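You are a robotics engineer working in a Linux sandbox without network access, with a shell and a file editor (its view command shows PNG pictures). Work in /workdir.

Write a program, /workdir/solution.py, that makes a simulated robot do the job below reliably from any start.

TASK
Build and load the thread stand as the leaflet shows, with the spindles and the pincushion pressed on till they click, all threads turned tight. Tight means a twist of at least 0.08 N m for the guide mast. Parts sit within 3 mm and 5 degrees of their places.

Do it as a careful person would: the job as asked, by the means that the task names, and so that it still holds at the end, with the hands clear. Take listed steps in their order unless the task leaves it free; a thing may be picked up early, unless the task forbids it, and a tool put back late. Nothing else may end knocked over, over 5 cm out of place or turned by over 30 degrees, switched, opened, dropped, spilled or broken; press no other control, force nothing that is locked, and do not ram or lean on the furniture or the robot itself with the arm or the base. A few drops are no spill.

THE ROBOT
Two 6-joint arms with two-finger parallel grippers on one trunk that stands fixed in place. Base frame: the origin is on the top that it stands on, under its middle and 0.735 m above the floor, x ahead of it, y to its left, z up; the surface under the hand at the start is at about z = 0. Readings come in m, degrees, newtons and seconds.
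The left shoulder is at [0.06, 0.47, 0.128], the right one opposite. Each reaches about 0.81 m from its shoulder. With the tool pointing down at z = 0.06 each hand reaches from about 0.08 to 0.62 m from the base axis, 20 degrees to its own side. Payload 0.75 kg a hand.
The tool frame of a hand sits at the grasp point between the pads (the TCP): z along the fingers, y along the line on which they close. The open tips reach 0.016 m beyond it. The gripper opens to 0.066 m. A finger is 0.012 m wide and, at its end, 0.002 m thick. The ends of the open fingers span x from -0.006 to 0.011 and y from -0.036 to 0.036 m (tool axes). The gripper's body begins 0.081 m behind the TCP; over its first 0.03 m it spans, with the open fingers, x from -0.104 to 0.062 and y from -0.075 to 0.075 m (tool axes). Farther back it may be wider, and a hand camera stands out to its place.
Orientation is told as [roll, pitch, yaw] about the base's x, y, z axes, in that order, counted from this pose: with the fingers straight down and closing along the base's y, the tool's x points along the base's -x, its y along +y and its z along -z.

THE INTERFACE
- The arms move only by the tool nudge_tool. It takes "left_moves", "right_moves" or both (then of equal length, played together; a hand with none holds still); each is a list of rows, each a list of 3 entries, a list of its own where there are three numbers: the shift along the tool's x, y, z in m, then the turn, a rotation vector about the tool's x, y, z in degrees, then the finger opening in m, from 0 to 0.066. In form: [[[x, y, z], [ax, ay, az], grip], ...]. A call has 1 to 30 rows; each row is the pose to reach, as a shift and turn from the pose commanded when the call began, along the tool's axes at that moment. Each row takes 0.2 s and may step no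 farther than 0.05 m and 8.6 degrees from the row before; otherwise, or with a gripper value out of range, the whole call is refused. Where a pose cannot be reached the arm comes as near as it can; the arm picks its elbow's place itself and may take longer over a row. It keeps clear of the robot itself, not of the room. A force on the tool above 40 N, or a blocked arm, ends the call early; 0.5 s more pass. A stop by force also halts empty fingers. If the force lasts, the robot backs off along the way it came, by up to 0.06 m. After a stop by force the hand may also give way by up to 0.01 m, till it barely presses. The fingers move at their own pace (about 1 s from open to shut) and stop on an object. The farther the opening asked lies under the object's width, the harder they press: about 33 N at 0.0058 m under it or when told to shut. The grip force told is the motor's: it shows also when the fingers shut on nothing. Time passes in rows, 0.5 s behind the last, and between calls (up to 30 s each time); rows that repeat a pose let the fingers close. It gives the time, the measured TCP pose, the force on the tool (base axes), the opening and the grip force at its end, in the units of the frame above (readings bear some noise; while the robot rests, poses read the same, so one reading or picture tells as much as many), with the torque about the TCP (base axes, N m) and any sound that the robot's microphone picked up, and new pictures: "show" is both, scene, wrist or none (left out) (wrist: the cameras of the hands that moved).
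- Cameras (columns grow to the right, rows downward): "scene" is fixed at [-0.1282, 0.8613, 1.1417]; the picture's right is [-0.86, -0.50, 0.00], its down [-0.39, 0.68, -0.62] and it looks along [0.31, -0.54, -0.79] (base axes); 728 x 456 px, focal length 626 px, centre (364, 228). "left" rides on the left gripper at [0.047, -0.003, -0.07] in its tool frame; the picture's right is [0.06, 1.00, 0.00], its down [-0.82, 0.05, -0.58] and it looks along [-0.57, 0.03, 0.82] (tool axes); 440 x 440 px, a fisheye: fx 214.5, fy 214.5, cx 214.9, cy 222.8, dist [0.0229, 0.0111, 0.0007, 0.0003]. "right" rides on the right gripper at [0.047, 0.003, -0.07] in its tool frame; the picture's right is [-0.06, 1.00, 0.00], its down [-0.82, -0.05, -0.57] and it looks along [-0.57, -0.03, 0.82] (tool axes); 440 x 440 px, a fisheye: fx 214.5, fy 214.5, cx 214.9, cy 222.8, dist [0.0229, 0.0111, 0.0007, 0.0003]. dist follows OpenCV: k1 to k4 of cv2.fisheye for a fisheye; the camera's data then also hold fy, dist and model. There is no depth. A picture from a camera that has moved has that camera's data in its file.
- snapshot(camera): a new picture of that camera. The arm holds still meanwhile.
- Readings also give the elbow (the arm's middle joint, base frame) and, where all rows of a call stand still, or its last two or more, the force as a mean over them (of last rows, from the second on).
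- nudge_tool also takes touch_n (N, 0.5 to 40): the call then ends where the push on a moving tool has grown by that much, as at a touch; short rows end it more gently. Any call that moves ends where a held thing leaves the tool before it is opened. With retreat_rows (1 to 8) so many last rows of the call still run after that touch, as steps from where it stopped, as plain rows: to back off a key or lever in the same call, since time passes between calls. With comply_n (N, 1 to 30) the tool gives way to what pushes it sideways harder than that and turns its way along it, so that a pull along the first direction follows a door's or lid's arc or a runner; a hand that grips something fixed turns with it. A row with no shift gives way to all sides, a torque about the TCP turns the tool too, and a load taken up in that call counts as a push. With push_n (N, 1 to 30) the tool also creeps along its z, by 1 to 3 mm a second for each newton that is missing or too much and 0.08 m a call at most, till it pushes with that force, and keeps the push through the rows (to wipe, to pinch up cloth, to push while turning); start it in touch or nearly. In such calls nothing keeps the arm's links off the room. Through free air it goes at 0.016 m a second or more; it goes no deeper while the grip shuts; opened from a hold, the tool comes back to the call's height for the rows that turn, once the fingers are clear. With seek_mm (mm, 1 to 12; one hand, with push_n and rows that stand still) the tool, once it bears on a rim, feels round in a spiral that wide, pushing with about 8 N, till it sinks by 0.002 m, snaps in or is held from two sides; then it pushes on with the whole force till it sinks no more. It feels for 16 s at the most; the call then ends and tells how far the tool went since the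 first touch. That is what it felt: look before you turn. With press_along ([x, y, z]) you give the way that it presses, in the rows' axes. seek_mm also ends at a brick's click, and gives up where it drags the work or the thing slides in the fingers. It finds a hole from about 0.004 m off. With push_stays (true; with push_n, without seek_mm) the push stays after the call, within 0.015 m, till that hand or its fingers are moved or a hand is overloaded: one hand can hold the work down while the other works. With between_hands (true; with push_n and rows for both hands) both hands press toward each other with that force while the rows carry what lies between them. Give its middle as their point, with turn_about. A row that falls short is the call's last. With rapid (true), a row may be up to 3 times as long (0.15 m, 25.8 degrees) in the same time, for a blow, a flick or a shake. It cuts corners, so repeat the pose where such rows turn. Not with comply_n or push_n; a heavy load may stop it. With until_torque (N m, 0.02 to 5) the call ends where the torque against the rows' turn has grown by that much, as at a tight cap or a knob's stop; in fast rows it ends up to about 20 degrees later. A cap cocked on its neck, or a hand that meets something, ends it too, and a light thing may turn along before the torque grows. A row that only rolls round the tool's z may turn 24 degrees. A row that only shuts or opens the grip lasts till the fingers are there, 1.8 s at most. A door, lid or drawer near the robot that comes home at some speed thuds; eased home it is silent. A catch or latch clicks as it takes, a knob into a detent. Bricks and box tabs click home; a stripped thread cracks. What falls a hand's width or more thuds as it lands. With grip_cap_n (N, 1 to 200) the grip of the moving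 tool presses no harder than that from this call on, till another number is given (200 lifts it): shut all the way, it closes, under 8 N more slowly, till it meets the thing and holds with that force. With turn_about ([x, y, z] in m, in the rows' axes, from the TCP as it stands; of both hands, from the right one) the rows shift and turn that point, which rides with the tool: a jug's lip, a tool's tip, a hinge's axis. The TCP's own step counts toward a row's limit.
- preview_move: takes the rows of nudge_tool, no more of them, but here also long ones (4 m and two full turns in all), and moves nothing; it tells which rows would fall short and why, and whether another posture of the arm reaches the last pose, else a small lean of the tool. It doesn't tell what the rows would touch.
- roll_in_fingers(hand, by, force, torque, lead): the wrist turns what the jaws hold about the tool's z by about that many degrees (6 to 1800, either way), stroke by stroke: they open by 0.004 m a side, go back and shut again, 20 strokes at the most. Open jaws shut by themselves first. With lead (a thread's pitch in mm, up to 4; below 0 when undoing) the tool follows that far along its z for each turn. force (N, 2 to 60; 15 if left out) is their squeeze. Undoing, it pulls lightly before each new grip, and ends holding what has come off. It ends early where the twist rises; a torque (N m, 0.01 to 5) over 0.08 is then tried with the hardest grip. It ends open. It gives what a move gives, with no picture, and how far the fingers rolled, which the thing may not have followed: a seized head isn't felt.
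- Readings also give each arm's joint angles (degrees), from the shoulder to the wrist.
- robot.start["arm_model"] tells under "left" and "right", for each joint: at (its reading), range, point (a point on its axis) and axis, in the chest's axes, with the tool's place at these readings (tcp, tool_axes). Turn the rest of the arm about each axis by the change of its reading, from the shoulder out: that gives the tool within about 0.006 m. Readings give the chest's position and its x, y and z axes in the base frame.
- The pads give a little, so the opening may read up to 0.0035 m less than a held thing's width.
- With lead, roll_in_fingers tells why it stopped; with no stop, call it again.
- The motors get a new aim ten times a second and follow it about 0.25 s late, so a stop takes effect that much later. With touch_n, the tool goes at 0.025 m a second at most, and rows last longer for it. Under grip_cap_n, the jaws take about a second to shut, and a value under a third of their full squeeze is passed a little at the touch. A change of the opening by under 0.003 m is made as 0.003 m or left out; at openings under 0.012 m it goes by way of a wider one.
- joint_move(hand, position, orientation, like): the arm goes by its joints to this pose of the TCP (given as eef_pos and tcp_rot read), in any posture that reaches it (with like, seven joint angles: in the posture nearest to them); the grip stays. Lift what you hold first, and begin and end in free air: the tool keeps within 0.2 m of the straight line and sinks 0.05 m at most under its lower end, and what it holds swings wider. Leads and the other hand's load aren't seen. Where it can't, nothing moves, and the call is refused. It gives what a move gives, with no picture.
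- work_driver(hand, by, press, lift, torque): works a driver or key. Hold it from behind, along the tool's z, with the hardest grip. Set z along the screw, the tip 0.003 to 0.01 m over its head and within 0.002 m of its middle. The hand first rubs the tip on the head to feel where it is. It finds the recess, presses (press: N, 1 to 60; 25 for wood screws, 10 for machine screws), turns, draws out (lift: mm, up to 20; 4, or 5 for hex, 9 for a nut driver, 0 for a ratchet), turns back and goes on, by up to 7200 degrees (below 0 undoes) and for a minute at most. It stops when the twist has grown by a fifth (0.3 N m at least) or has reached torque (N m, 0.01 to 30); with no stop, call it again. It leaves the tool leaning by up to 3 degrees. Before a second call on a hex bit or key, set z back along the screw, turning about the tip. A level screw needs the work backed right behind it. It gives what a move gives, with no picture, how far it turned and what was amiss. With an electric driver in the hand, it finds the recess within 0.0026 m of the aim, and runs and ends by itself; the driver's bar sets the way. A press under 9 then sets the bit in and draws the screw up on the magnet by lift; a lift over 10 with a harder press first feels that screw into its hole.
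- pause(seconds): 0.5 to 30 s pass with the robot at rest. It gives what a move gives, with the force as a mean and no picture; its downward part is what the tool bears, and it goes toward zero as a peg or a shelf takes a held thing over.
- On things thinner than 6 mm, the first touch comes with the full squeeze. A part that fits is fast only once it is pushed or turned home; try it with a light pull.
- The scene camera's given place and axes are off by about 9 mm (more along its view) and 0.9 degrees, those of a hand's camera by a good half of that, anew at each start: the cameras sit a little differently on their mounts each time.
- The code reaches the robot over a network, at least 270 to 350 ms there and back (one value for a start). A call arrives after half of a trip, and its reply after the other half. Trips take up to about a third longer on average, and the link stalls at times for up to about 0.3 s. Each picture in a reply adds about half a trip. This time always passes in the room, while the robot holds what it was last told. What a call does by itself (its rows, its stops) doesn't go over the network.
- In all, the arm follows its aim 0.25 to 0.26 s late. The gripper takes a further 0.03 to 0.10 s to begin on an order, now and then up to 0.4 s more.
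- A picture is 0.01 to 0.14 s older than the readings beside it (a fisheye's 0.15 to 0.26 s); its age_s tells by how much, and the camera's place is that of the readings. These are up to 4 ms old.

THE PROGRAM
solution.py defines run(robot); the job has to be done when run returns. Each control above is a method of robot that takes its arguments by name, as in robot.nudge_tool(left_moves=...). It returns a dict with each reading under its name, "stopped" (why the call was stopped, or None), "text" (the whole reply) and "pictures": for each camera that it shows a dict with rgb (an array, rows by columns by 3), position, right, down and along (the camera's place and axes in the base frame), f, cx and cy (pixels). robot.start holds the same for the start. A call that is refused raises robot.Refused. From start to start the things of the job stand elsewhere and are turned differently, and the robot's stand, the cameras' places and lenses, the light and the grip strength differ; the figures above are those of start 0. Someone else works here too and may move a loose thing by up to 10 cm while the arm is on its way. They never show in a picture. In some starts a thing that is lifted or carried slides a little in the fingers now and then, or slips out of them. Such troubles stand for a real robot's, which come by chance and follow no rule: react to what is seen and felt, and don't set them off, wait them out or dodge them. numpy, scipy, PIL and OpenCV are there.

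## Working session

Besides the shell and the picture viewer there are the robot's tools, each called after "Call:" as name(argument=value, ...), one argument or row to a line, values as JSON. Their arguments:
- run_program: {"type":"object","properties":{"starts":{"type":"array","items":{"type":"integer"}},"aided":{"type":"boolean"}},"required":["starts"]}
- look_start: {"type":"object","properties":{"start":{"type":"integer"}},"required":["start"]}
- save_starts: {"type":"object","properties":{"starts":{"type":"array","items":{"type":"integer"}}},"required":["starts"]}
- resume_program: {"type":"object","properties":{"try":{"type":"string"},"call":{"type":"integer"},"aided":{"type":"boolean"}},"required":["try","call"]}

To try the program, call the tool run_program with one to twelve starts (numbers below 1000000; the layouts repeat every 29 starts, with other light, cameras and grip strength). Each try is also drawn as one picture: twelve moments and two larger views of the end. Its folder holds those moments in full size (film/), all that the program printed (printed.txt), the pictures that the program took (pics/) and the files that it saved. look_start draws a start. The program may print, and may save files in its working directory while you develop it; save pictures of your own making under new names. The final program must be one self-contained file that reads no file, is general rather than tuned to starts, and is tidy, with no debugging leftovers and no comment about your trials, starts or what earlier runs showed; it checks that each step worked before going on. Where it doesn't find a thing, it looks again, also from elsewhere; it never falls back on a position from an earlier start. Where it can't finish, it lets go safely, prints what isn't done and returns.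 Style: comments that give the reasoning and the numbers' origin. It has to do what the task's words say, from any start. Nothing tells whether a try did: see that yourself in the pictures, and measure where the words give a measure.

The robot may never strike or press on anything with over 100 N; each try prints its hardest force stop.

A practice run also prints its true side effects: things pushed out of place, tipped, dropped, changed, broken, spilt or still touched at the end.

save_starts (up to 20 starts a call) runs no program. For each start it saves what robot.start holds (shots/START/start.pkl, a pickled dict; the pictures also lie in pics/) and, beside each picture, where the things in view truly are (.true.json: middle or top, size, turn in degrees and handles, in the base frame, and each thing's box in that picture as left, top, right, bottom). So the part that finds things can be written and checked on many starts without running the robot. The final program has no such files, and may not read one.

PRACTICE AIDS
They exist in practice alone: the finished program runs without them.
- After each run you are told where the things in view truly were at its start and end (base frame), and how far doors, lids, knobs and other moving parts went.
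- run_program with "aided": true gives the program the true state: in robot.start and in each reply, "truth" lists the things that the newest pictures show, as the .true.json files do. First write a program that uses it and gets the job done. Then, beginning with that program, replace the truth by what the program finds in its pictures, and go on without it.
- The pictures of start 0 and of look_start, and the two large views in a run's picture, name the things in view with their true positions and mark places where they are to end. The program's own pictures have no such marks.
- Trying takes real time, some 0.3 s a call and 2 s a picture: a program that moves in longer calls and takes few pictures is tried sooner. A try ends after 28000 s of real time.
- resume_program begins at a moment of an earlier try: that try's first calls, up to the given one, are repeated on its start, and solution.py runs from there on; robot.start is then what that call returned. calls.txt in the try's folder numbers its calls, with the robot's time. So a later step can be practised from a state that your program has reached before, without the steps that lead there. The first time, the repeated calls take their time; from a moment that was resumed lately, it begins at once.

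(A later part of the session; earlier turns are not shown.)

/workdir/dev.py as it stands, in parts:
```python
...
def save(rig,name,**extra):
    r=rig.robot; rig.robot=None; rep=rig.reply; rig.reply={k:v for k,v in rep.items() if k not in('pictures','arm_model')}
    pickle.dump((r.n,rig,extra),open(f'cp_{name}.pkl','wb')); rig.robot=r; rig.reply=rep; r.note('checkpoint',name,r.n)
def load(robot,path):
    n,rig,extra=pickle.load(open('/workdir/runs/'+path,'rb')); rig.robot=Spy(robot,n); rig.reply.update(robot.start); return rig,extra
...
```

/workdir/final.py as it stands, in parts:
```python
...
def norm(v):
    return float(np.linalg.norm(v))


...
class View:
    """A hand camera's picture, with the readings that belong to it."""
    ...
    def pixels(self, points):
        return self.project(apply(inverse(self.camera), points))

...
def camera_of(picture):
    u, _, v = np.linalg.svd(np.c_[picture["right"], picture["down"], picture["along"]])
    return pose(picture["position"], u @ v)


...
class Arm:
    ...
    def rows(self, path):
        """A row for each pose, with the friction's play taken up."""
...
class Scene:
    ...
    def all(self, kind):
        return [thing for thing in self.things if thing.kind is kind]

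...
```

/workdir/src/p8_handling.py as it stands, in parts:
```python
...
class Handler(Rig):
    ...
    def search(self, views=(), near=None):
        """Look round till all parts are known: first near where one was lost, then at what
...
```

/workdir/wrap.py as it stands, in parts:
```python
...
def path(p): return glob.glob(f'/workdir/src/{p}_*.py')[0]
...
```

View /workdir/v/m.png

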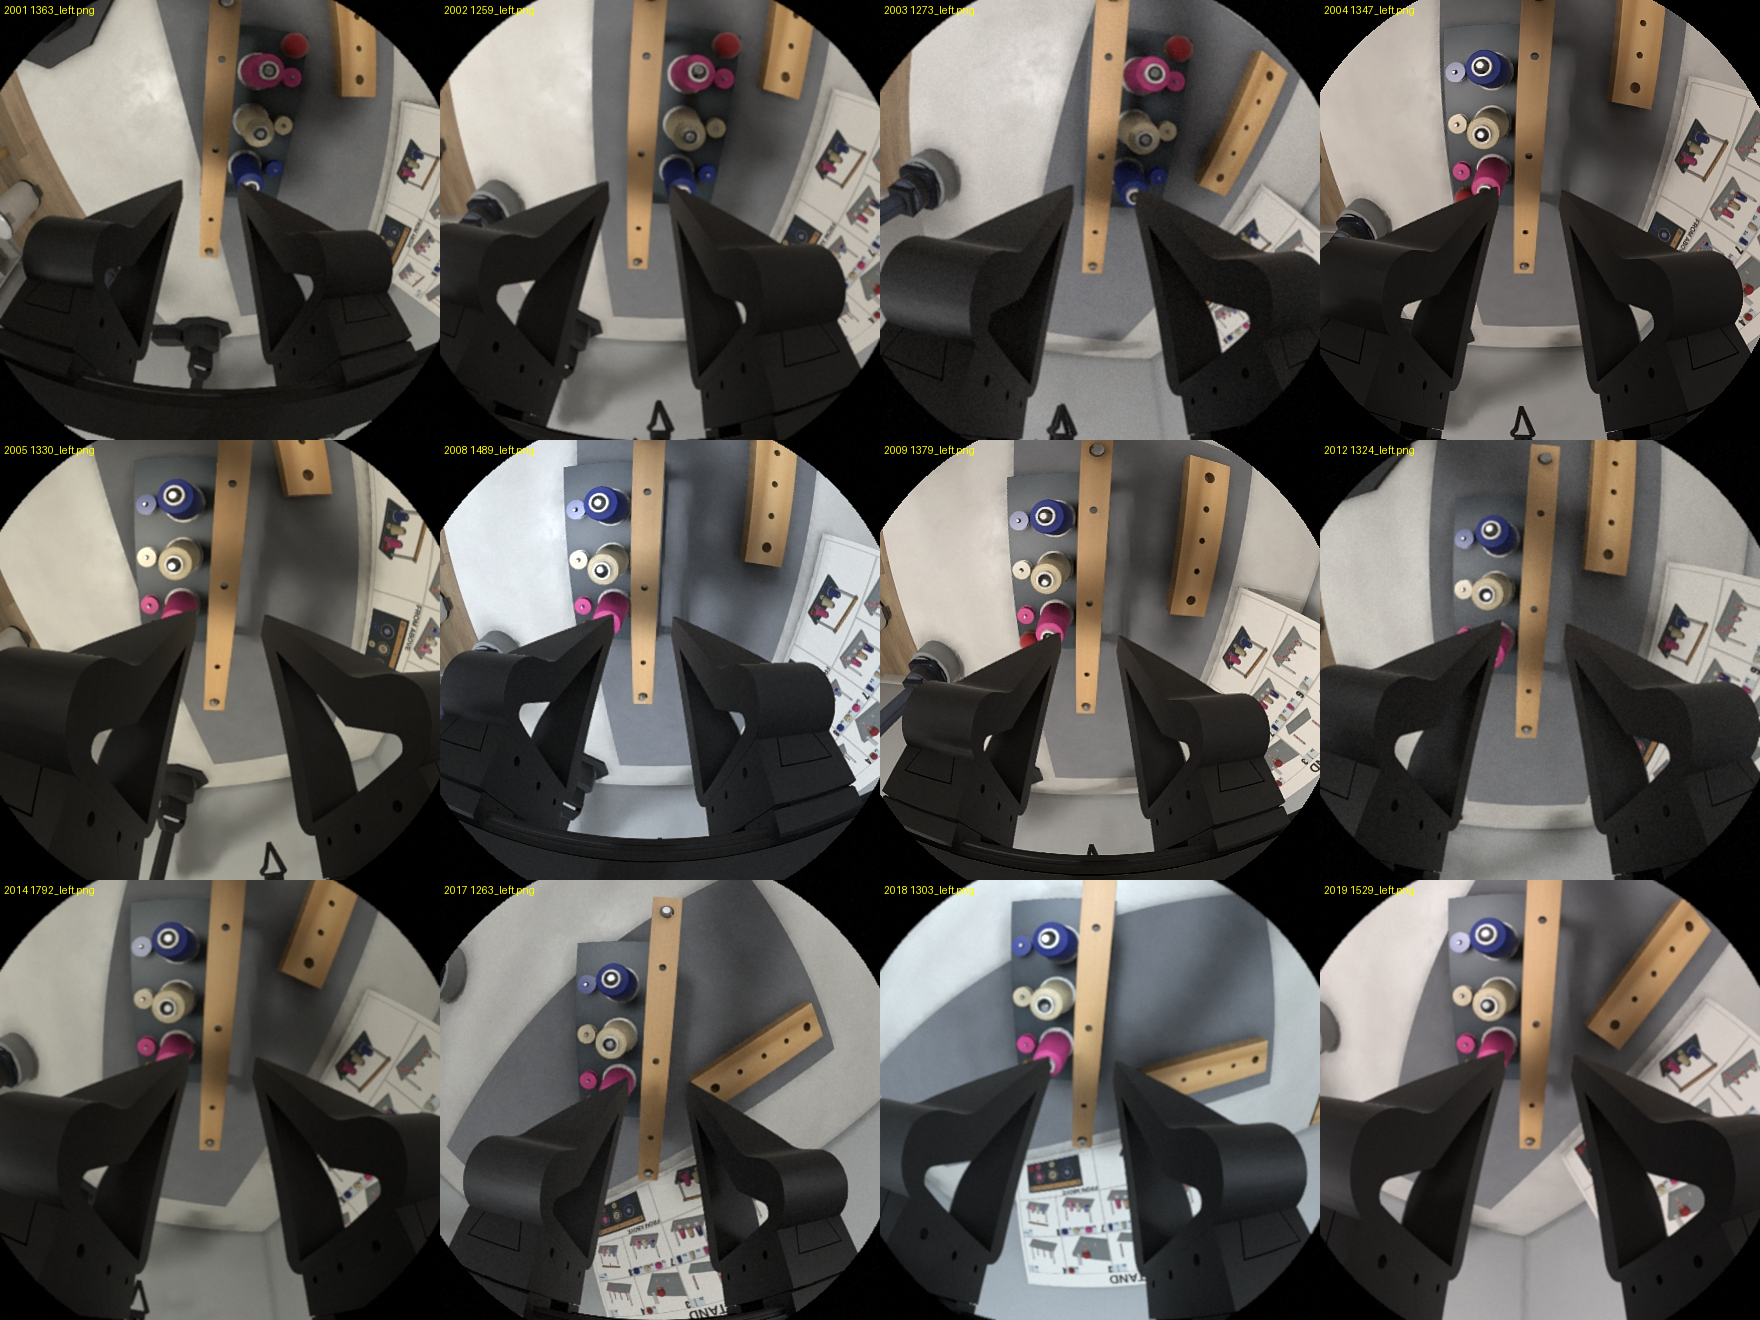

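```bash
cd /workdir && cat > t130.py <<'E'
from dev import *
import json,glob
from PIL import Image,ImageDraw
# end places of the pink cone, from the run's report
pink={2001:(.315,.261),2002:(.334,.216),2003:(.292,.226),2004:(.285,.109),2005:(.274,.098),2008:(.26,.096),2009:(.268,.106),2012:(.318,.122),2014:(.331,.092),2017:(.372,.133),2018:(.352,.126),2019:(.348,.133)}
M=Image.new('RGB',(6*280,2*280))
for i,(n,xy) in enumerate(pink.items()):
    J=sorted(glob.glob(f'runs/042_start{n}/pics/*_left.json'),key=lambda f:int(os.path.basename(f).split('_')[0]))[-22:]
    best=None
    for f in J:
        c=json.load(open(f)); c=c.get('camera',c); c['rgb']=np.array(Image.open(f[:-4]+'png').convert('RGB'))
        v=View('left',c,.03,np.eye(4)); v.camera=camera_of(c); p=v.pixels(np.r_[xy,.085]); d=norm(v.camera[:3,3]-np.r_[xy,.085])
        if 50<p[0]<390 and 30<p[1]<170 and (best is None or d<best[0]): best=d,p,c['rgb'],f
    if best:
        _,p,rgb,f=best; im=Image.fromarray(rgb).crop((int(p[0]-70),int(p[1]-70),int(p[0]+70),int(p[1]+70))).resize((280,280),Image.LANCZOS)
        ImageDraw.Draw(im).text((3,3),f'{n} '+os.path.basename(f),fill='yellow'); M.paste(im,(i%6*280,i//6*280))
M.save('v/m.png')
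E
python3 t130.py; ls runs/034_start58 | head -40; grep -n "truth" dev.py | head -20
```

```text
calls.txt
cp_found_41.pkl
cp_step0_280.pkl
cp_step10_1247.pkl
cp_step11_1341.pkl
cp_step12_1431.pkl
cp_step13_1528.pkl
cp_step14_1609.pkl
cp_step15_1663.pkl
cp_step1_344.pkl
cp_step2_422.pkl
cp_step3_496.pkl
cp_step3_810.pkl
cp_step4_596.pkl
cp_step5_1082.pkl
cp_step5_757.pkl
cp_step6_799.pkl
cp_step7_1019.pkl
cp_step8_1060.pkl
cp_step9_1152.pkl
cp_trouble0_136.pkl
cp_trouble0_75.pkl
cp_trouble5_705.pkl
cp_trouble7_928.pkl
film
film.png
log.pkl
ov_0043_cone_holder.jpg
ov_0045_cone_holder.jpg
ov_0055_cone_holder.jpg
ov_0057_cone_holder.jpg
ov_0059_cone_holder.jpg
ov_0071_cone_holder.jpg
ov_0073_cone_holder.jpg
ov_0075_cone_holder.jpg
ov_0120_rack.jpg
ov_0122_rack.jpg
ov_0135_mast.jpg
ov_0145_mast.jpg
ov_0147_mast.jpg
27:    """wraps the robot: counts and logs calls (without pixels), keeps the truth"""
29:        s.r=robot; s.start=robot.start; s.n=n; s.Refused=robot.Refused; s.truth={}; s.verbose=verbose
59:def truth0(s):
```

View /workdir/v/m.png

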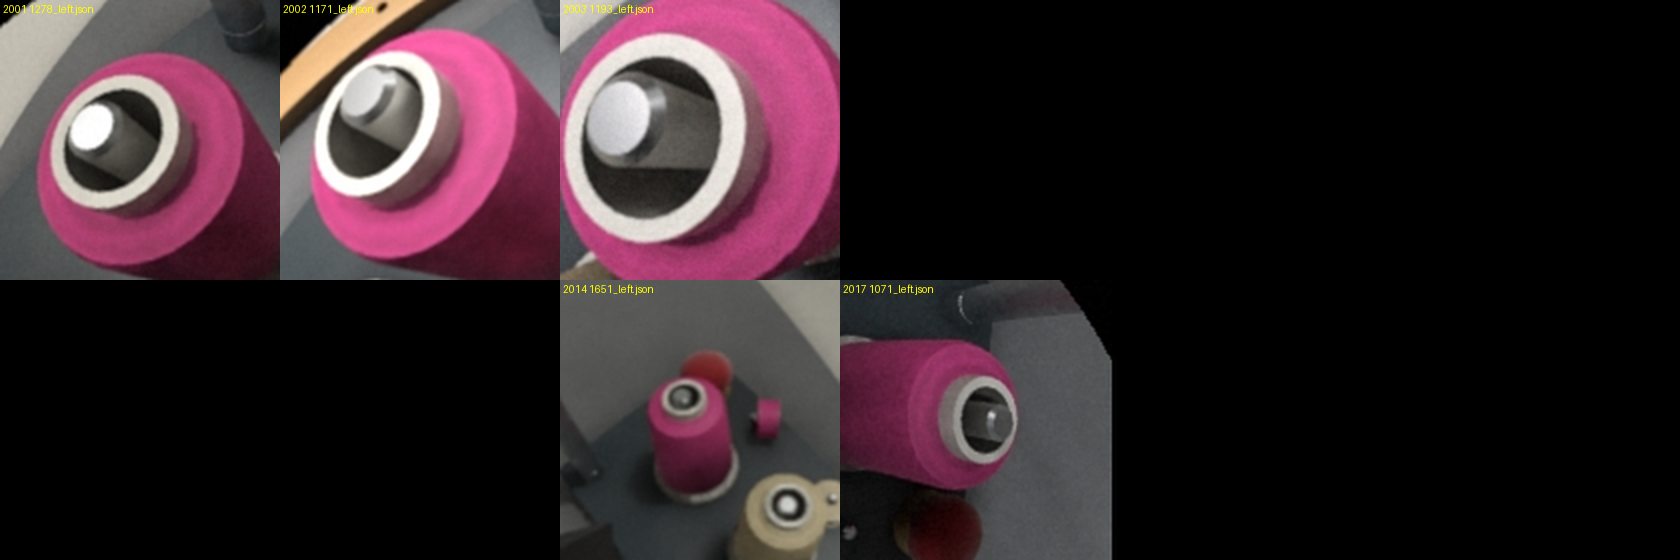

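```bash
cd /workdir && sed -i 's/\[-22:\]/[-48:]/; s/if 50<p\[0\]<390 and 30<p\[1\]<170 and/if 25<p[0]<415 and 25<p[1]<(215 if abs(p[0]-215)<25 else 185) and/' t130.py && sed -i 's/best=d,p,c\[.rgb.\],f/best=d,p,c["rgb"],f/' t130.py && python3 - <<'E'
s=open('/workdir/t130.py').read()
s=s.replace("(best is None or d<best[0]): best=d,p,c[\"rgb\"],f","ispink(c['rgb'],v.pixels(np.r_[xy,.06])) and d<.2: best=d,p,c['rgb'],f")
s=s.replace("M=Image.new","def ispink(rgb,p):\n    w=rgb[max(0,int(p[1])-15):int(p[1])+15,max(0,int(p[0])-15):int(p[0])+15].astype(int); return w.size and ((w[...,0]>1.6*w[...,1])&(w[...,2]>w[...,1])).mean()>.15\nM=Image.new")
open('/workdir/t130.py','w').write(s)
E
python3 t130.py; sed -n 25,62p dev.py | cut -c1-220
```

```text
import copy,json
class Spy:
    """wraps the robot: counts and logs calls (without pixels), keeps the truth"""
    def __init__(s,robot,n=0,verbose=True):
        s.r=robot; s.start=robot.start; s.n=n; s.Refused=robot.Refused; s.truth={}; s.verbose=verbose
        s.f=open('log.pkl','wb'); s.t=open('trace.txt','w'); s.rec('start',{},robot.start)
    def rec(s,name,k,r):
        q=dict(r); q.pop('arm_model',None)
        q['pictures']={c:dict(p,rgb=cv2.imencode('.png',p['rgb'])[1]) for c,p in (r.get('pictures') or {}).items()}
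        pickle.dump((s.n,name,k,q),s.f); s.f.flush()
        txt=' '.join(l for l in r.get('text','').split('\n') if not l.startswith(('left_','right_','chest','t:','left joints allow','right joints allow','stops so far','hardest press')))
        kk={a:(len(b) if a.endswith('moves') else b) for a,b in k.items()}
        h='left' if 'left_moves' in k or k.get('hand')=='left' else 'right'
        rd='' if 't' not in r else 't%.1f %s %s F%s T%s w%.1f f%.0f'%(r['t'],np.array(r[h+'_eef_pos'])*1e3,r[h+'_tcp_rot'],r[h+'_ft_force'],r[h+'_wrist_torque'],r[h+'_width']*1e3,r[h+'_finger_force'])
        print(s.n,name,kk,rd,'STOP:'+r['stopped'] if r.get('stopped') else '',txt if name!='snapshot' else '',file=s.t,flush=True)
    def note(s,*a): print('  #',*a,file=s.t,flush=True)
    def __getattr__(s,name):
        f=getattr(s.r,name)
        def g(**k):
            r=f(**k); s.n+=1; s.rec(name,k,r); return r
        return g
def read_log(folder):
    f=open(folder+'/log.pkl','rb'); L=[]
    while True:
        try: n,name,k,r=pickle.load(f)
        except EOFError: return L
        for p in r['pictures'].values(): p['rgb']=cv2.imdecode(p['rgb'],1)
        L.append((n,name,k,r))
def save(rig,name,**extra):
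    r=rig.robot; rig.robot=None; rep=rig.reply; rig.reply={k:v for k,v in rep.items() if k not in('pictures','arm_model')}
    pickle.dump((r.n,rig,extra),open(f'cp_{name}.pkl','wb')); rig.robot=r; rig.reply=rep; r.note('checkpoint',name,r.n)
def load(robot,path):
    n,rig,extra=pickle.load(open('/workdir/runs/'+path,'rb')); rig.robot=Spy(robot,n); rig.reply.update(robot.start); return rig,extra
def start_no(): return int(os.getcwd().split('start')[-1])
def truth0(s):
    allt={}
    for c in ['scene','left','right']:
        for t in json.load(open(f'/workdir/shots/{s%29}/pics/000_{c}.true.json'))['things']: allt[(t['name'],tuple(t['centre']))]=t
```

View /workdir/v/m.png

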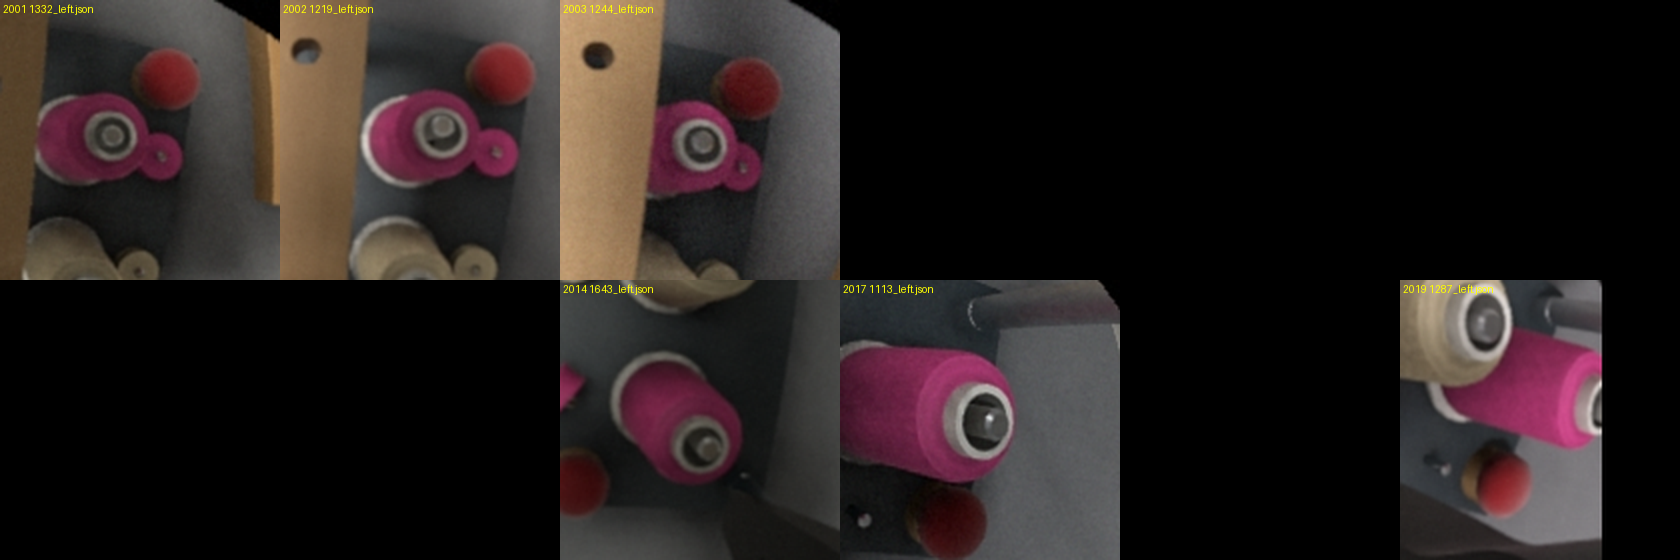

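```bash
cd /workdir && cat > t131.py <<'E'
from dev import *
import json,glob
from PIL import Image,ImageDraw
pink={2005:(.274,.098),2008:(.26,.096),2009:(.268,.106),2012:(.318,.122),2018:(.352,.126),2019:(.348,.133)}
M=Image.new('RGB',(3*440,2*440))
for i,(n,xy) in enumerate(pink.items()):
    J=sorted(glob.glob(f'runs/042_start{n}/pics/*_left.json'),key=lambda f:int(os.path.basename(f).split('_')[0])); last=None
    for f in J[len(J)//2:]:
        c=json.load(open(f)); c=c.get('camera',c); rgb=c['rgb']=np.array(Image.open(f[:-4]+'png').convert('RGB')); w=rgb.astype(int)
        if ((w[...,0]>1.6*w[...,1])&(w[...,2]>w[...,1]+8)&(w[...,0]>70)).mean()>.03 and np.linalg.norm(np.array(c['position'][:2])-xy)<.1: break
        v=View('left',c,.03,np.eye(4)); v.camera=camera_of(c); p=v.pixels(np.array([[*xy,.1],[*xy,.03]]))
        if norm(v.camera[:3,3]-np.r_[xy,.06])<.22 and (p>20).all() and (p[:,0]<420).all() and (p[:,1]<205).all(): last=rgb,f,p
    if last:
        im=Image.fromarray(last[0]); d=ImageDraw.Draw(im); d.text((3,3),f'{n} '+os.path.basename(last[1]),fill='yellow'); x,y=last[2].mean(0); d.ellipse((x-50,y-50,x+50,y+50),outline='yellow'); M.paste(im,(i%3*440,i//3*440))
M.save('v/m.png')
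E
python3 t131.py
python3 - <<'E'
import pickle,glob,numpy as np
out=[]
for d in sorted(glob.glob('/workdir/runs/03[24]_start*')):
    f=open(d+'/log.pkl','rb'); T={}
    while True:
        try: n,name,k,r=pickle.load(f)
        except EOFError: break
        t=r.get('truth')
        if t:
            t=t['things'] if isinstance(t,dict) and 'things' in t else t
            if sum(x['name']=='quilting thread cone' for x in t)==3 and any(x['name']=='thread stand base' for x in t): T=t
    if not T: continue
    b=[x for x in T if x['name']=='thread stand base'][0]; a=np.radians(b['yaw']); H=[np.array(b['centre'][:2])+s*.068*np.array([np.cos(a),np.sin(a)]) for s in(-1,0,1)]
    o=[min(np.linalg.norm(np.array(x['centre'][:2])-h) for h in H)*1e3 for x in T if x['name']=='quilting thread cone' and abs(x['centre'][2]-.06)<.002]
    out+=o
print(b); print(len(out),np.round(sorted(out),1))
E
```

```text
{'name': 'thread stand base', 'centre': [0.29, 0.113, 0.024], 'size': [0.26, 0.13, 0.03], 'yaw': 72.0, 'tilt': 0, 'foot_top_z': [0.009, 0.039]}
69 [0.  0.  0.  0.  0.  0.  0.1 0.2 0.5 0.6 0.8 1.  1.  1.  1.  1.  1.  1.
 1.  1.  1.  1.  1.  1.  1.  1.  1.  1.1 1.2 1.2 1.2 1.3 1.3 1.3 1.3 1.3
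 1.3 1.4 1.4 1.4 1.4 1.4 1.4 1.4 1.4 1.4 1.4 1.4 1.4 1.4 1.5 1.5 1.5 1.6
 1.7 1.7 1.8 2.  2.  2.  2.  2.  2.1 2.2 2.2 2.3 2.4 2.4 2.7]
```

View /workdir/v/m.png

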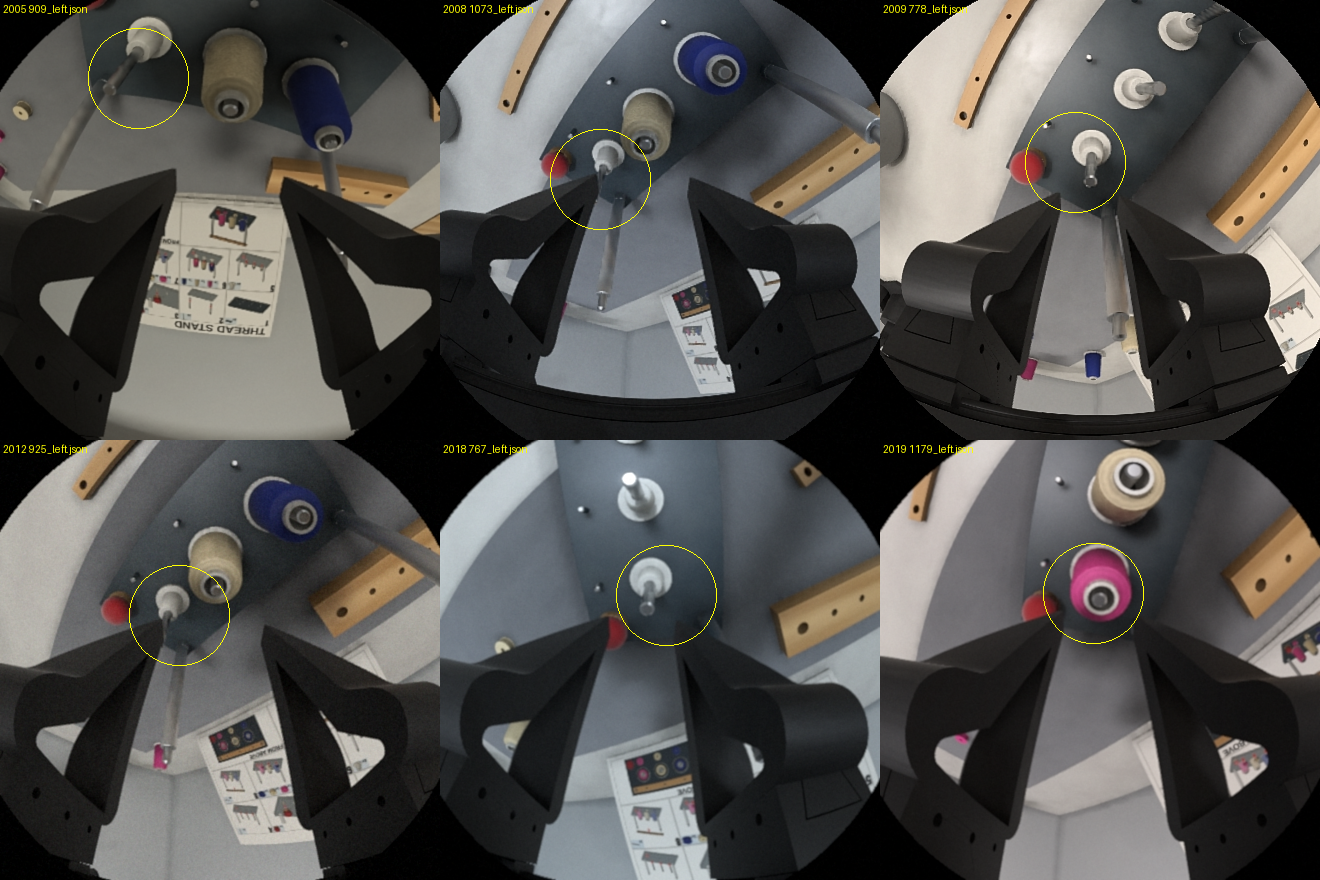

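```bash
cd /workdir; for d in runs/03[48]_start*; do echo -n "$(basename $d):$(grep -c -w pop $d/trace.txt) "; done; echo; grep -h -w -B12 pop runs/038_start*/trace.txt | grep -E "#|pop" | cut -c1-200 | tail -40
```

```text
034_start58:2 034_start59:2 034_start60:3 034_start61:1 034_start62:3 034_start65:0 034_start66:3 034_start69:2 034_start71:4 034_start74:2 034_start80:2 034_start84:0 038_start0:2 038_start14:0 038_start17:1 038_start2:0 038_start22:1 038_start27:1 038_start5:0 038_start9:2 
  # learn creep [-0.46  0.69  0.85] behind 1.2 True [ 4.1 -3.6  5.4]
  # peck cone holder 0 [-0.72 -0.4 ] sunk 0.9 [ 4.1 -3.6  5.4]
755 nudge_tool {'left_moves': 5} t1304.7 [278.4 188.5 152.6] [-0.7, -12.9, -161.8] F[0.4, 0.3, -3.9] T[-0.23, -0.1, 0.07] w19.1 f33  heard: pop
  # learn creep [ 0.04 -0.06 -1.75] behind 0.3 False [ 4.  -5.2  2.1]
  # learn creep [ 0.21 -0.3  -0.58] behind 0.0 True [ 3.5 -4.1  1.5]
  # learn creep [ 0.45 -0.46  0.24] behind 0.0 True [ 4.8 -4.9  2.3]
  # learn creep [ 0.45 -0.46  0.34] behind 0.7 True [ 3.2 -4.1  2.1]
  # learn creep [ 0.35 -0.36  0.44] behind 1.4 True [ 4.4 -5.5  3.8]
  # learn creep [ 0.21 -0.33  0.64] behind 2.0 True [ 3.5 -5.1  3.8]
688 nudge_tool {'left_moves': 1} t1112.1 [351.1 103.1 132.9] [1.0, -4.0, -116.6] F[3.1, -3.3, 2.4] T[0.2, 0.07, -0.01] w18.1 f31  heard: pop
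  # learn creep [-0.23  0.06 -2.83] behind 1.2 False [ 3.6 -3.2  1.7]
  # learn creep [-0.26  0.   -2.15] behind 1.3 True [ 4.  -4.   2.4]
  # learn creep [-0.21 -0.09 -1.66] behind 1.7 True [ 2.7 -2.8  1.5]
  # learn creep [-0.    0.01 -1.16] behind 2.0 True [ 3.7 -2.4  1.8]
  # learn creep [ 0.1   0.01 -1.06] behind 2.7 True [ 3.6 -2.2  1.6]
  # learn creep [ 0.02 -0.04  0.07] behind 2.3 True [ 3.6 -3.2  4.3]
  # peck cone holder 0 [-0.04 -0.02] sunk 0.1 [ 3.6 -3.2  4.3]
709 nudge_tool {'left_moves': 5} t1236.2 [286.8 255.6 150.4] [-0.2, 3.1, -101.8] F[0.8, -0.6, -4.5] T[-0.07, -0.18, -0.02] w19.5 f33  heard: pop
  # learn creep [ 0.36 -0.14 -2.32] behind 0.7 False [ 3.2 -3.9  1.4]
  # learn creep [-0.05  0.47 -2.21] behind 1.3 False [ 2.7 -3.1  2.1]
  # learn creep [-0.29  0.71 -1.23] behind 1.1 True [ 3.2 -3.4  2.4]
  # learn creep [-0.37  0.85 -1.02] behind 1.7 True [ 2.3 -3.7  2.7]
  # learn creep [-0.16  0.25  0.28] behind 1.2 True [ 2.2 -4.   2.2]
  # learn creep [-0.31  0.17  0.35] behind 2.0 True [ 2.4 -2.8  3.7]
629 nudge_tool {'left_moves': 1} t1050.5 [256.7 208.6 132.4] [-2.6, -2.7, -93.3] F[1.8, -2.6, 2.8] T[0.18, 0.13, 0.02] w18.7 f33  heard: pop
  # learn creep [ 0.89 -0.92 -1.95] behind 0.4 False [ 4.  -4.1 -0.4]
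  # learn creep [ 0.89 -1.02 -1.95] behind 0.7 False [ 0.2 -0.5 -1. ]
  # learn creep [-0.07 -0.59 -2.01] behind 1.1 False [ 0.8 -1.1  0.2]
  # learn creep [-0.72  0.99 -1.75] behind 1.7 True [ 1.9 -2.2  2.4]
  # learn creep [-0.89  1.23 -1.25] behind 2.0 True [ 3.2 -3.6  1.4]
  # learn creep [-0.74  0.99 -1.15] behind 2.7 True [ 3.9 -6.1  4.3]
  # peck cone holder 0 [0.99 0.74] sunk -1.1 [ 3.9 -6.1  4.3]
831 nudge_tool {'left_moves': 5} t1821.0 [272.5 226.2 153.8] [3.0, 3.7, -102.8] F[-0.3, -1.5, -4.4] T[-0.17, -0.1, 0.03] w19.3 f24  heard: pop
  # learn creep [-0.47  0.43 -2.93] behind 0.8 False [ 1.6 -4.   2.7]
  # learn creep [-0.04 -0.33 -2.13] behind 1.3 False [ 3.  -5.2  1.3]
  # learn creep [-0.17 -0.08 -1.84] behind 1.8 True [ 1.7 -4.1  3.2]
  # learn creep [-0.31  0.11 -1.26] behind 2.0 True [ 1.9 -3.6  3.2]
  # learn creep [ 0.13 -0.41 -0.05] behind 1.6 True [ 2.3 -3.7  2.1]
  # learn creep [ 0.62 -0.73  1.04] behind 1.3 True [ 2.6 -4.5  2.6]
969 nudge_tool {'left_moves': 1} t2023.0 [272.1  88.8 132.6] [1.2, -14.5, 7.3] F[2.3, -7.6, 0.8] T[0.15, 0.09, 0.03] w18.8 f24  heard: pop
```

```bash
cd /workdir && cat > t132.py <<'E'
import glob,os,sys,json,numpy as np
from PIL import Image,ImageDraw
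d,a,b,step=sys.argv[1],int(sys.argv[2]),int(sys.argv[3]),int(sys.argv[4])
P=sorted((f for f in glob.glob(f'runs/{d}/pics/*.png') if 'scene' not in f),key=lambda f:int(os.path.basename(f).split('_')[0]))
P=[f for f in P if a<=int(os.path.basename(f).split('_')[0])<=b][::step][:40]
W,H=220,140; C=8
M=Image.new('RGB',(C*W,-(-len(P)//C)*H))
for i,f in enumerate(P):
    im=Image.open(f).convert('RGB').crop((0,0,440,280)).resize((W,H),Image.LANCZOS); ImageDraw.Draw(im).text((2,2),os.path.basename(f)[:-4],fill='yellow'); M.paste(im,(i%C*W,i//C*H))
M.save('v/m.png')
E
python3 t132.py 042_start2004 560 960 2
```

```text
(no output)
```

View /workdir/v/m.png

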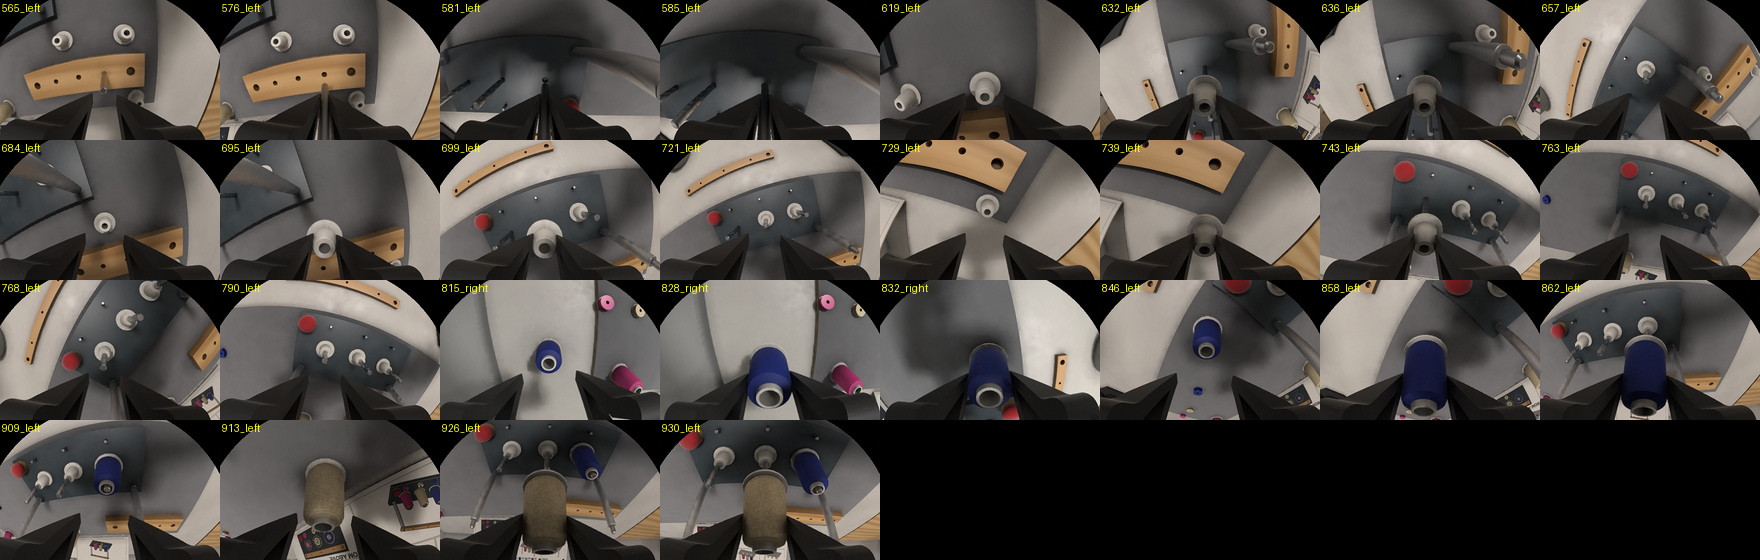

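```bash
cd /workdir && cat > t133.py <<'E'
import glob,re,sys,numpy as np,collections
C=collections.Counter(); rows=[]
for d in sorted(sum((glob.glob(f'runs/{r}_start*') for r in sys.argv[1].split(',')),[])):
    L=open(d+'/trace.txt').read().split('\n'); cre=[]; lastpeck=None; since=0; pop_in=False
    for i,l in enumerate(L):
        m=re.match(r'  # learn creep \[(.*?)\] behind (\S+) (\w+) \[(.*?)\]',l)
        if m: cre.append([*map(float,m[1].split()),float(m[2]),*map(float,m[4].split())]); continue
        if re.match(r'\d+ snapshot',l): cre=[]; pop_in=False
        if 'heard' in l and re.search(r'\bpop\b',l):
            nxt=next((x for x in L[i+1:] if x.startswith('  # ') and not x.startswith('  # learn')),'')
            prev=next((x for x in L[i::-1] if x.startswith('  # ') and not x.startswith('  # learn')),'')
            C['pop after: '+' '.join(prev.split()[1:4] if 'peck' in prev or 'down' in prev else prev.split()[1:3])+(' in creep' if "moves': 1}" in l and L[i+1].startswith('  # learn creep') else ' in move')]+=1
            pop_in=True
        m=re.match(r'  # peck cone holder (\d+) .* sunk (\S+)',l)
        if m and cre:
            a=np.array(cre); ok=float(m[2])>4.5
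            after=next(x for x in L[i+1:] if re.match(r'\d+ ',x)); after2=' '.join(x for x in L[i+1:i+8] if re.match(r'\d+ nudge',x))
            rows.append((d[5:],int(m[1]),ok,pop_in,bool(re.search(r'\bpop\b',after2)),float(m[2]),a[:,6].max()-np.median(a[:,6]),a[:,3].max()))
for k,v in C.most_common(): print(v,k)
print(collections.Counter((r[2],r[3],r[4]) for r in rows),'(on, pop in creep, pop just after)')
if len(sys.argv)>2:
    for r in rows:
        if not r[2] or r[3] or r[4]: print(*r[:5],'sunk %.1f dF %.1f behind %.1f'%r[5:])
E
python3 t133.py 034; python3 t133.py 038 v
```

```text
14 pop after: in hand in creep
4 pop after: peck pink cone in creep
2 pop after: down cone holder in move
1 pop after: down blue cone in move
1 pop after: peck cone holder in move
1 pop after: peck pink cone in move
1 pop after: peck blue cone in creep
Counter({(False, False, False): 32, (True, False, False): 20, (True, True, False): 14, (True, False, True): 2, (False, False, True): 1}) (on, pop in creep, pop just after)
4 pop after: peck cone holder in move
3 pop after: in hand in creep
Counter({(True, False, False): 19, (False, False, False): 10, (False, False, True): 4, (True, True, False): 3}) (on, pop in creep, pop just after)
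038_start0 0 False False True sunk 0.4 dF 3.0 behind 2.1
038_start0 0 False False True sunk 0.9 dF 2.9 behind 1.3
038_start17 0 False False False sunk -1.5 dF 3.7 behind 2.8
038_start17 0 False False False sunk -0.4 dF 4.6 behind 1.4
038_start17 0 False False False sunk 0.7 dF 3.0 behind 2.6
038_start17 1 True True False sunk 9.9 dF 1.9 behind 3.6
038_start22 0 False False True sunk 0.1 dF 2.6 behind 2.7
038_start27 0 True True False sunk 10.0 dF 1.3 behind 3.9
038_start27 0 False False False sunk -0.9 dF 4.0 behind 2.6
038_start27 1 False False False sunk -1.4 dF 4.5 behind 3.3
038_start27 2 False False False sunk -1.3 dF 5.1 behind 1.8
038_start27 3 False False False sunk -1.2 dF 4.1 behind 1.4
038_start27 0 False False False sunk -0.1 dF 2.8 behind 3.1
038_start27 1 False False False sunk 0.4 dF 4.4 behind 1.2
038_start9 0 False False True sunk -1.1 dF 3.2 behind 2.7
038_start9 1 False False False sunk -0.7 dF 2.8 behind 2.5
038_start9 0 True True False sunk 8.4 dF 1.2 behind 3.3
```

```bash
cd /workdir && cat > t134.py <<'E'
import glob,re,sys,numpy as np
want=sys.argv[2]; cnt=0
for d in sorted(sum((glob.glob(f'runs/{r}_start*') for r in sys.argv[1].split(',')),[])):
    L=open(d+'/trace.txt').read().split('\n'); cre=[]; pop=False
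    for i,l in enumerate(L):
        m=re.match(r'  # learn creep \[(.*?)\] behind (\S+) (\w+) \[(.*?)\]',l)
        if m:
            p=bool(re.search(r'\bpop\b',L[i-1])); pop|=p; T=re.search(r'T\[(.*?)\]',L[i-1]); cre.append((*map(float,m[1].split()),float(m[2]),*map(float,m[4].split()),p)); continue
        if re.match(r'\d+ snapshot',l): cre=[]; pop=False
        m=re.match(r'  # peck cone holder (\d+) \[(.*)\] sunk (\S+)',l)
        if m and cre:
            ok=float(m[3])>4.5
            if (want=='pop' and pop) or (want=='ok' and ok and not pop):
                cnt+=1
                if cnt<=int(sys.argv[3]): print(d[5:],m[1],' '.join('%.1f(%.1f|%.0f)%s'%(c[2],np.hypot(c[0],c[1]),c[6],'*'*c[7]) for c in cre if c[2]>-2.5))
E
echo "depth(lateral miss|Fz), *=pop"; python3 t134.py 034,038 pop 17; echo; python3 t134.py 034,038 ok 10
```

```text
depth(lateral miss|Fz), *=pop
034_start58 0 -2.0(0.5|2) -1.9(0.3|2) -1.8(0.4|0) 0.0(0.5|7) 0.2(0.3|8) 1.7(0.4|3) 2.2(0.3|2) 2.3(0.4|3) 2.5(0.3|2) 3.5(0.6|3)* 3.7(0.5|2) 3.9(0.5|3) 4.3(0.6|3) 5.4(0.4|2) 6.5(0.4|3) 6.8(0.4|3) 7.4(0.7|3) 8.9(1.3|3)
034_start58 0 -2.3(0.5|2) -1.2(0.6|1) -0.9(0.6|0) -1.0(0.6|-2) -1.2(0.4|-2) -1.5(0.3|1) -1.4(0.2|1) -0.9(0.6|2) 0.6(0.1|2) 0.6(0.4|2) 1.0(0.7|2) 2.1(0.2|2) 2.2(0.3|3) 5.0(0.9|0)* 5.1(1.0|0) 5.2(0.9|2) 6.1(1.0|2) 6.2(1.0|2) 8.5(1.2|2)
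034_start59 0 -1.7(1.2|2) -1.0(0.7|2) 0.3(0.6|3) 0.8(0.5|2) 1.2(0.6|1) 1.9(0.5|3) 2.1(0.5|1) 3.4(0.8|2) 4.9(1.1|1)* 5.2(1.3|2) 5.4(0.8|2) 5.5(1.0|2) 5.6(0.3|2) 7.4(0.4|2) 7.6(0.5|2)
034_start59 0 -1.9(0.4|3) -1.4(0.2|1) -0.3(0.1|2) -0.2(0.1|2) 2.2(0.5|1) 2.5(0.8|1)* 2.6(0.7|2) 2.7(0.7|2) 3.0(0.4|2) 4.2(0.6|2) 4.5(0.1|2) 5.1(0.5|2) 5.8(0.2|3) 6.8(0.5|2) 8.2(1.3|3)
034_start60 0 -1.9(1.7|2) -1.8(1.4|1) -1.5(1.3|-1) -1.4(1.0|1) -1.4(0.9|-0) -1.5(2.0|0) -1.4(1.2|-3) -1.7(0.2|-0) -0.9(0.6|0) -0.8(0.6|1) -0.6(0.6|2) -0.0(0.4|3) 1.0(0.8|2) 2.0(0.9|2) 3.3(0.8|1) 3.8(0.8|1) 3.9(0.8|1) 5.5(1.1|2)* 5.7(1.2|1) 5.9(0.6|2) 6.8(0.8|1) 7.2(0.6|2) 9.6(1.3|2)
034_start60 0 -2.4(0.3|2) -1.6(0.3|2) -1.2(0.1|2) -0.9(0.4|2) -0.2(0.3|2) 0.5(0.4|4) 2.3(0.6|2)* 2.7(0.8|2) 5.8(0.9|1) 5.9(1.2|0) 6.8(1.6|2) 7.1(1.3|2) 7.5(1.2|2) 7.7(1.1|2)
034_start62 0 -2.3(0.6|1) -2.0(0.4|2) -0.7(0.1|2) -0.2(0.4|3) 0.6(0.8|2) 2.2(0.9|3)* 2.3(0.7|2) 2.5(0.7|2) 3.3(0.5|2) 4.3(0.7|2) 4.6(0.8|2) 5.4(0.9|3) 6.8(0.6|2) 7.9(0.8|2)
034_start62 0 -1.5(0.9|2) -1.3(0.8|-1) -1.1(0.6|-2) -1.4(1.2|-2) -2.0(0.8|-3) -2.2(0.8|-0) -2.3(0.5|1) -1.9(0.9|0) -1.8(1.2|3) -0.8(0.9|2) 0.0(1.1|1) 1.3(0.7|2) 1.8(0.7|2) 1.9(1.1|3) 3.0(1.0|2) 3.9(1.1|2) 7.2(1.1|0) 7.2(1.5|-1)* 8.0(1.7|2)
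034_start66 0 -1.8(0.5|1) -1.5(0.4|-0) 0.0(0.5|1) 0.1(0.1|1) 0.7(0.2|1) 0.9(0.1|1) 1.0(0.1|2) 1.1(0.5|2) 1.4(0.8|4) 3.3(0.8|3)* 3.3(0.7|1) 3.0(0.8|2) 4.0(0.7|2) 5.8(1.1|1) 5.9(1.2|2) 6.3(1.3|2) 7.6(1.5|2)
034_start66 0 -1.7(0.7|2) -1.5(0.9|1) -1.4(0.7|2) -1.4(0.3|-2) -1.5(0.3|2) -0.5(1.4|3) -0.4(1.3|2) -0.3(1.2|2) -0.2(1.1|2) 0.8(1.1|3)* 1.6(0.5|2) 3.4(1.2|2) 4.4(1.0|2) 5.8(0.8|2) 6.0(0.8|2) 7.0(0.9|2) 7.3(0.9|2) 7.5(1.0|1) 7.7(1.0|1)
034_start71 2 -2.5(0.1|2) -2.2(0.8|1) -2.2(1.0|2) -1.7(1.4|2) 0.6(0.2|2) 0.9(0.2|2) 1.6(0.1|1) 2.0(0.2|2) 2.4(0.4|1) 2.6(0.4|2) 2.8(0.4|2) 3.9(0.3|3) 6.9(0.1|1) 7.5(1.7|2)*
034_start74 0 -2.5(0.5|2) -1.9(0.5|2) -1.7(1.2|2) -1.0(0.4|1) -0.9(0.4|1) -0.9(0.1|2) -0.1(0.2|2) 1.8(0.9|2) 1.9(0.9|2) 1.9(1.4|3)* 2.1(1.4|3) 3.9(0.9|2) 4.0(1.0|2) 4.6(1.1|2) 5.4(0.9|2) 6.1(0.7|2) 7.1(0.9|3) 7.5(1.4|3) 9.3(0.9|2)
034_start80 0 -1.5(0.9|3) -0.3(0.4|1) 0.0(0.6|3) 0.2(0.6|1) 0.5(0.6|1) 1.1(0.5|3) 1.5(0.5|1) 2.0(0.7|2) 2.5(0.6|2) 4.9(0.5|1)* 5.6(0.6|2) 6.6(0.6|1) 7.1(0.8|2) 7.3(0.9|1) 8.2(1.4|2)
034_start80 0 -0.8(0.6|1) -0.6(0.1|-2) -0.6(0.3|1) -0.5(0.5|1) 0.4(0.5|1) 0.8(0.6|2) 2.3(0.5|2) 3.0(0.2|1) 3.9(0.6|2) 4.0(0.6|2) 4.1(0.4|2) 5.3(0.5|3) 6.7(0.8|3)* 6.8(0.7|1) 7.3(0.3|3) 9.0(0.1|2)
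038_start17 1 -2.2(0.3|2) -1.8(0.1|2) -0.6(0.4|2) 0.2(0.6|2) 0.3(0.6|2) 0.4(0.5|4) 0.6(0.4|4) 1.8(0.2|2)* 1.9(0.3|2) 3.0(0.5|2) 3.8(0.5|2) 4.4(0.7|2) 5.4(1.0|1) 5.6(0.8|2) 5.7(0.2|2) 6.2(0.6|2) 9.9(0.7|1)
038_start27 0 -2.5(0.3|1) -2.3(0.4|1) -2.2(0.5|2) -1.2(0.8|2) -1.0(0.9|3) 0.3(0.3|2) 0.3(0.4|4) 0.8(0.8|3)* 0.9(1.0|4) 1.4(1.1|4) 1.6(1.1|3) 2.5(1.0|3) 5.0(0.8|3) 5.6(1.0|2) 5.8(1.0|2) 6.7(0.9|3) 7.0(1.1|3) 10.1(0.9|2)
038_start9 0 -2.1(0.3|1) -1.8(0.2|3) -1.3(0.3|3) -0.1(0.4|2) 1.0(1.0|3) 4.5(1.9|1)* 4.6(1.8|1) 4.6(0.6|2) 5.0(0.1|1) 5.0(0.4|3) 5.2(0.5|2) 8.4(0.6|2)

034_start58 4 -2.0(0.8|1) -0.8(0.2|2) -0.5(0.3|2) -0.1(0.5|2) 0.1(0.6|3) 0.7(0.6|3) 1.0(0.6|2) 1.5(0.6|3) 3.2(0.1|2) 3.8(0.1|3) 5.9(0.2|2) 6.3(0.2|3) 7.2(0.4|4) 7.4(0.6|3) 9.0(0.1|2)
034_start59 0 -1.1(1.0|2) -0.8(1.1|2) -0.3(0.3|1) 0.4(0.5|2) 0.5(0.4|2) 1.2(0.2|2) 5.3(0.6|1) 5.4(0.6|2) 6.2(0.9|1) 6.3(0.7|2) 6.3(0.4|2) 6.5(0.4|3) 6.5(0.4|2) 7.7(0.1|3)
034_start60 2 0.1(0.7|-0) -0.5(0.1|-3) -1.1(0.9|1) 0.2(0.3|1) 0.2(0.2|1) 0.2(0.2|2) 0.3(0.3|3) 3.0(0.5|1) 3.5(0.6|2) 4.0(0.6|2) 4.6(0.6|2) 5.0(0.6|2) 5.1(0.6|2) 7.6(0.5|0)
034_start61 0 -2.1(0.2|1) -2.0(0.2|2) -2.0(0.8|3) -1.2(0.1|1) -0.1(0.5|2) 0.0(0.2|1) 1.0(0.4|2) 1.1(0.5|1) 3.2(0.3|1) 4.3(0.1|2) 4.4(0.2|1) 5.3(0.7|2) 5.4(0.2|1) 6.7(0.6|2) 6.8(0.1|2) 7.7(0.5|2)
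034_start61 0 -2.2(0.6|1) -2.2(0.5|1) -1.4(0.5|1) -0.7(0.4|1) 0.3(0.6|1) 1.0(1.0|1) 1.1(0.8|1) 1.2(0.4|2) 1.7(0.4|2) 1.9(0.9|3) 3.0(0.5|2) 6.3(0.6|2) 6.3(0.4|1) 6.4(0.5|2) 6.3(0.6|2) 7.7(0.7|2)
034_start61 0 -1.2(0.2|2) 1.0(0.5|1) 1.3(0.5|1) 1.5(0.4|1) 2.9(0.6|2) 3.0(0.5|1) 3.1(0.4|1) 3.9(0.8|2) 4.0(0.8|1) 4.1(0.7|2) 7.8(0.6|1)
034_start62 0 -0.7(0.3|1) -0.6(0.2|2) -0.6(0.2|1) 1.3(0.3|2) 1.6(0.4|2) 2.2(0.1|2) 2.3(0.5|1) 4.2(0.2|2) 5.3(0.3|1) 5.6(0.3|2) 6.1(0.2|1) 6.4(0.2|2) 8.4(0.3|2)
034_start65 3 -1.4(0.4|3) -0.3(0.4|2) 0.2(0.3|2) 0.5(0.2|2) 2.0(0.9|2) 2.5(0.7|2) 3.6(0.6|2) 4.4(0.3|2) 4.5(0.5|2) 6.1(0.4|2) 6.8(0.4|2) 8.1(0.7|2)
034_start65 0 -1.8(0.7|1) -1.8(0.7|1) -1.7(0.8|1) -1.7(0.8|-1) -2.0(0.7|-1) -2.0(0.7|0) -2.0(1.0|1) -1.0(1.5|2) 0.4(0.3|1) 0.5(0.5|1) 1.2(0.6|1) 1.3(0.7|1) 1.4(0.5|1) 4.2(0.3|1) 4.3(0.2|1) 5.2(0.3|2) 5.7(0.3|1) 6.6(0.4|2) 6.8(0.5|2) 7.2(0.5|3) 7.9(0.3|2)
034_start65 0 -1.4(0.2|2) -1.3(0.2|2) -0.8(0.1|2) -0.7(0.1|2) -0.1(0.2|1) 0.3(0.2|2) 0.4(0.4|1) 3.4(0.3|2) 3.7(0.1|2) 4.7(0.2|2) 4.8(0.3|1) 5.4(0.4|2) 5.9(0.5|2) 5.9(0.1|3) 7.1(0.3|2) 10.2(0.3|1)
```

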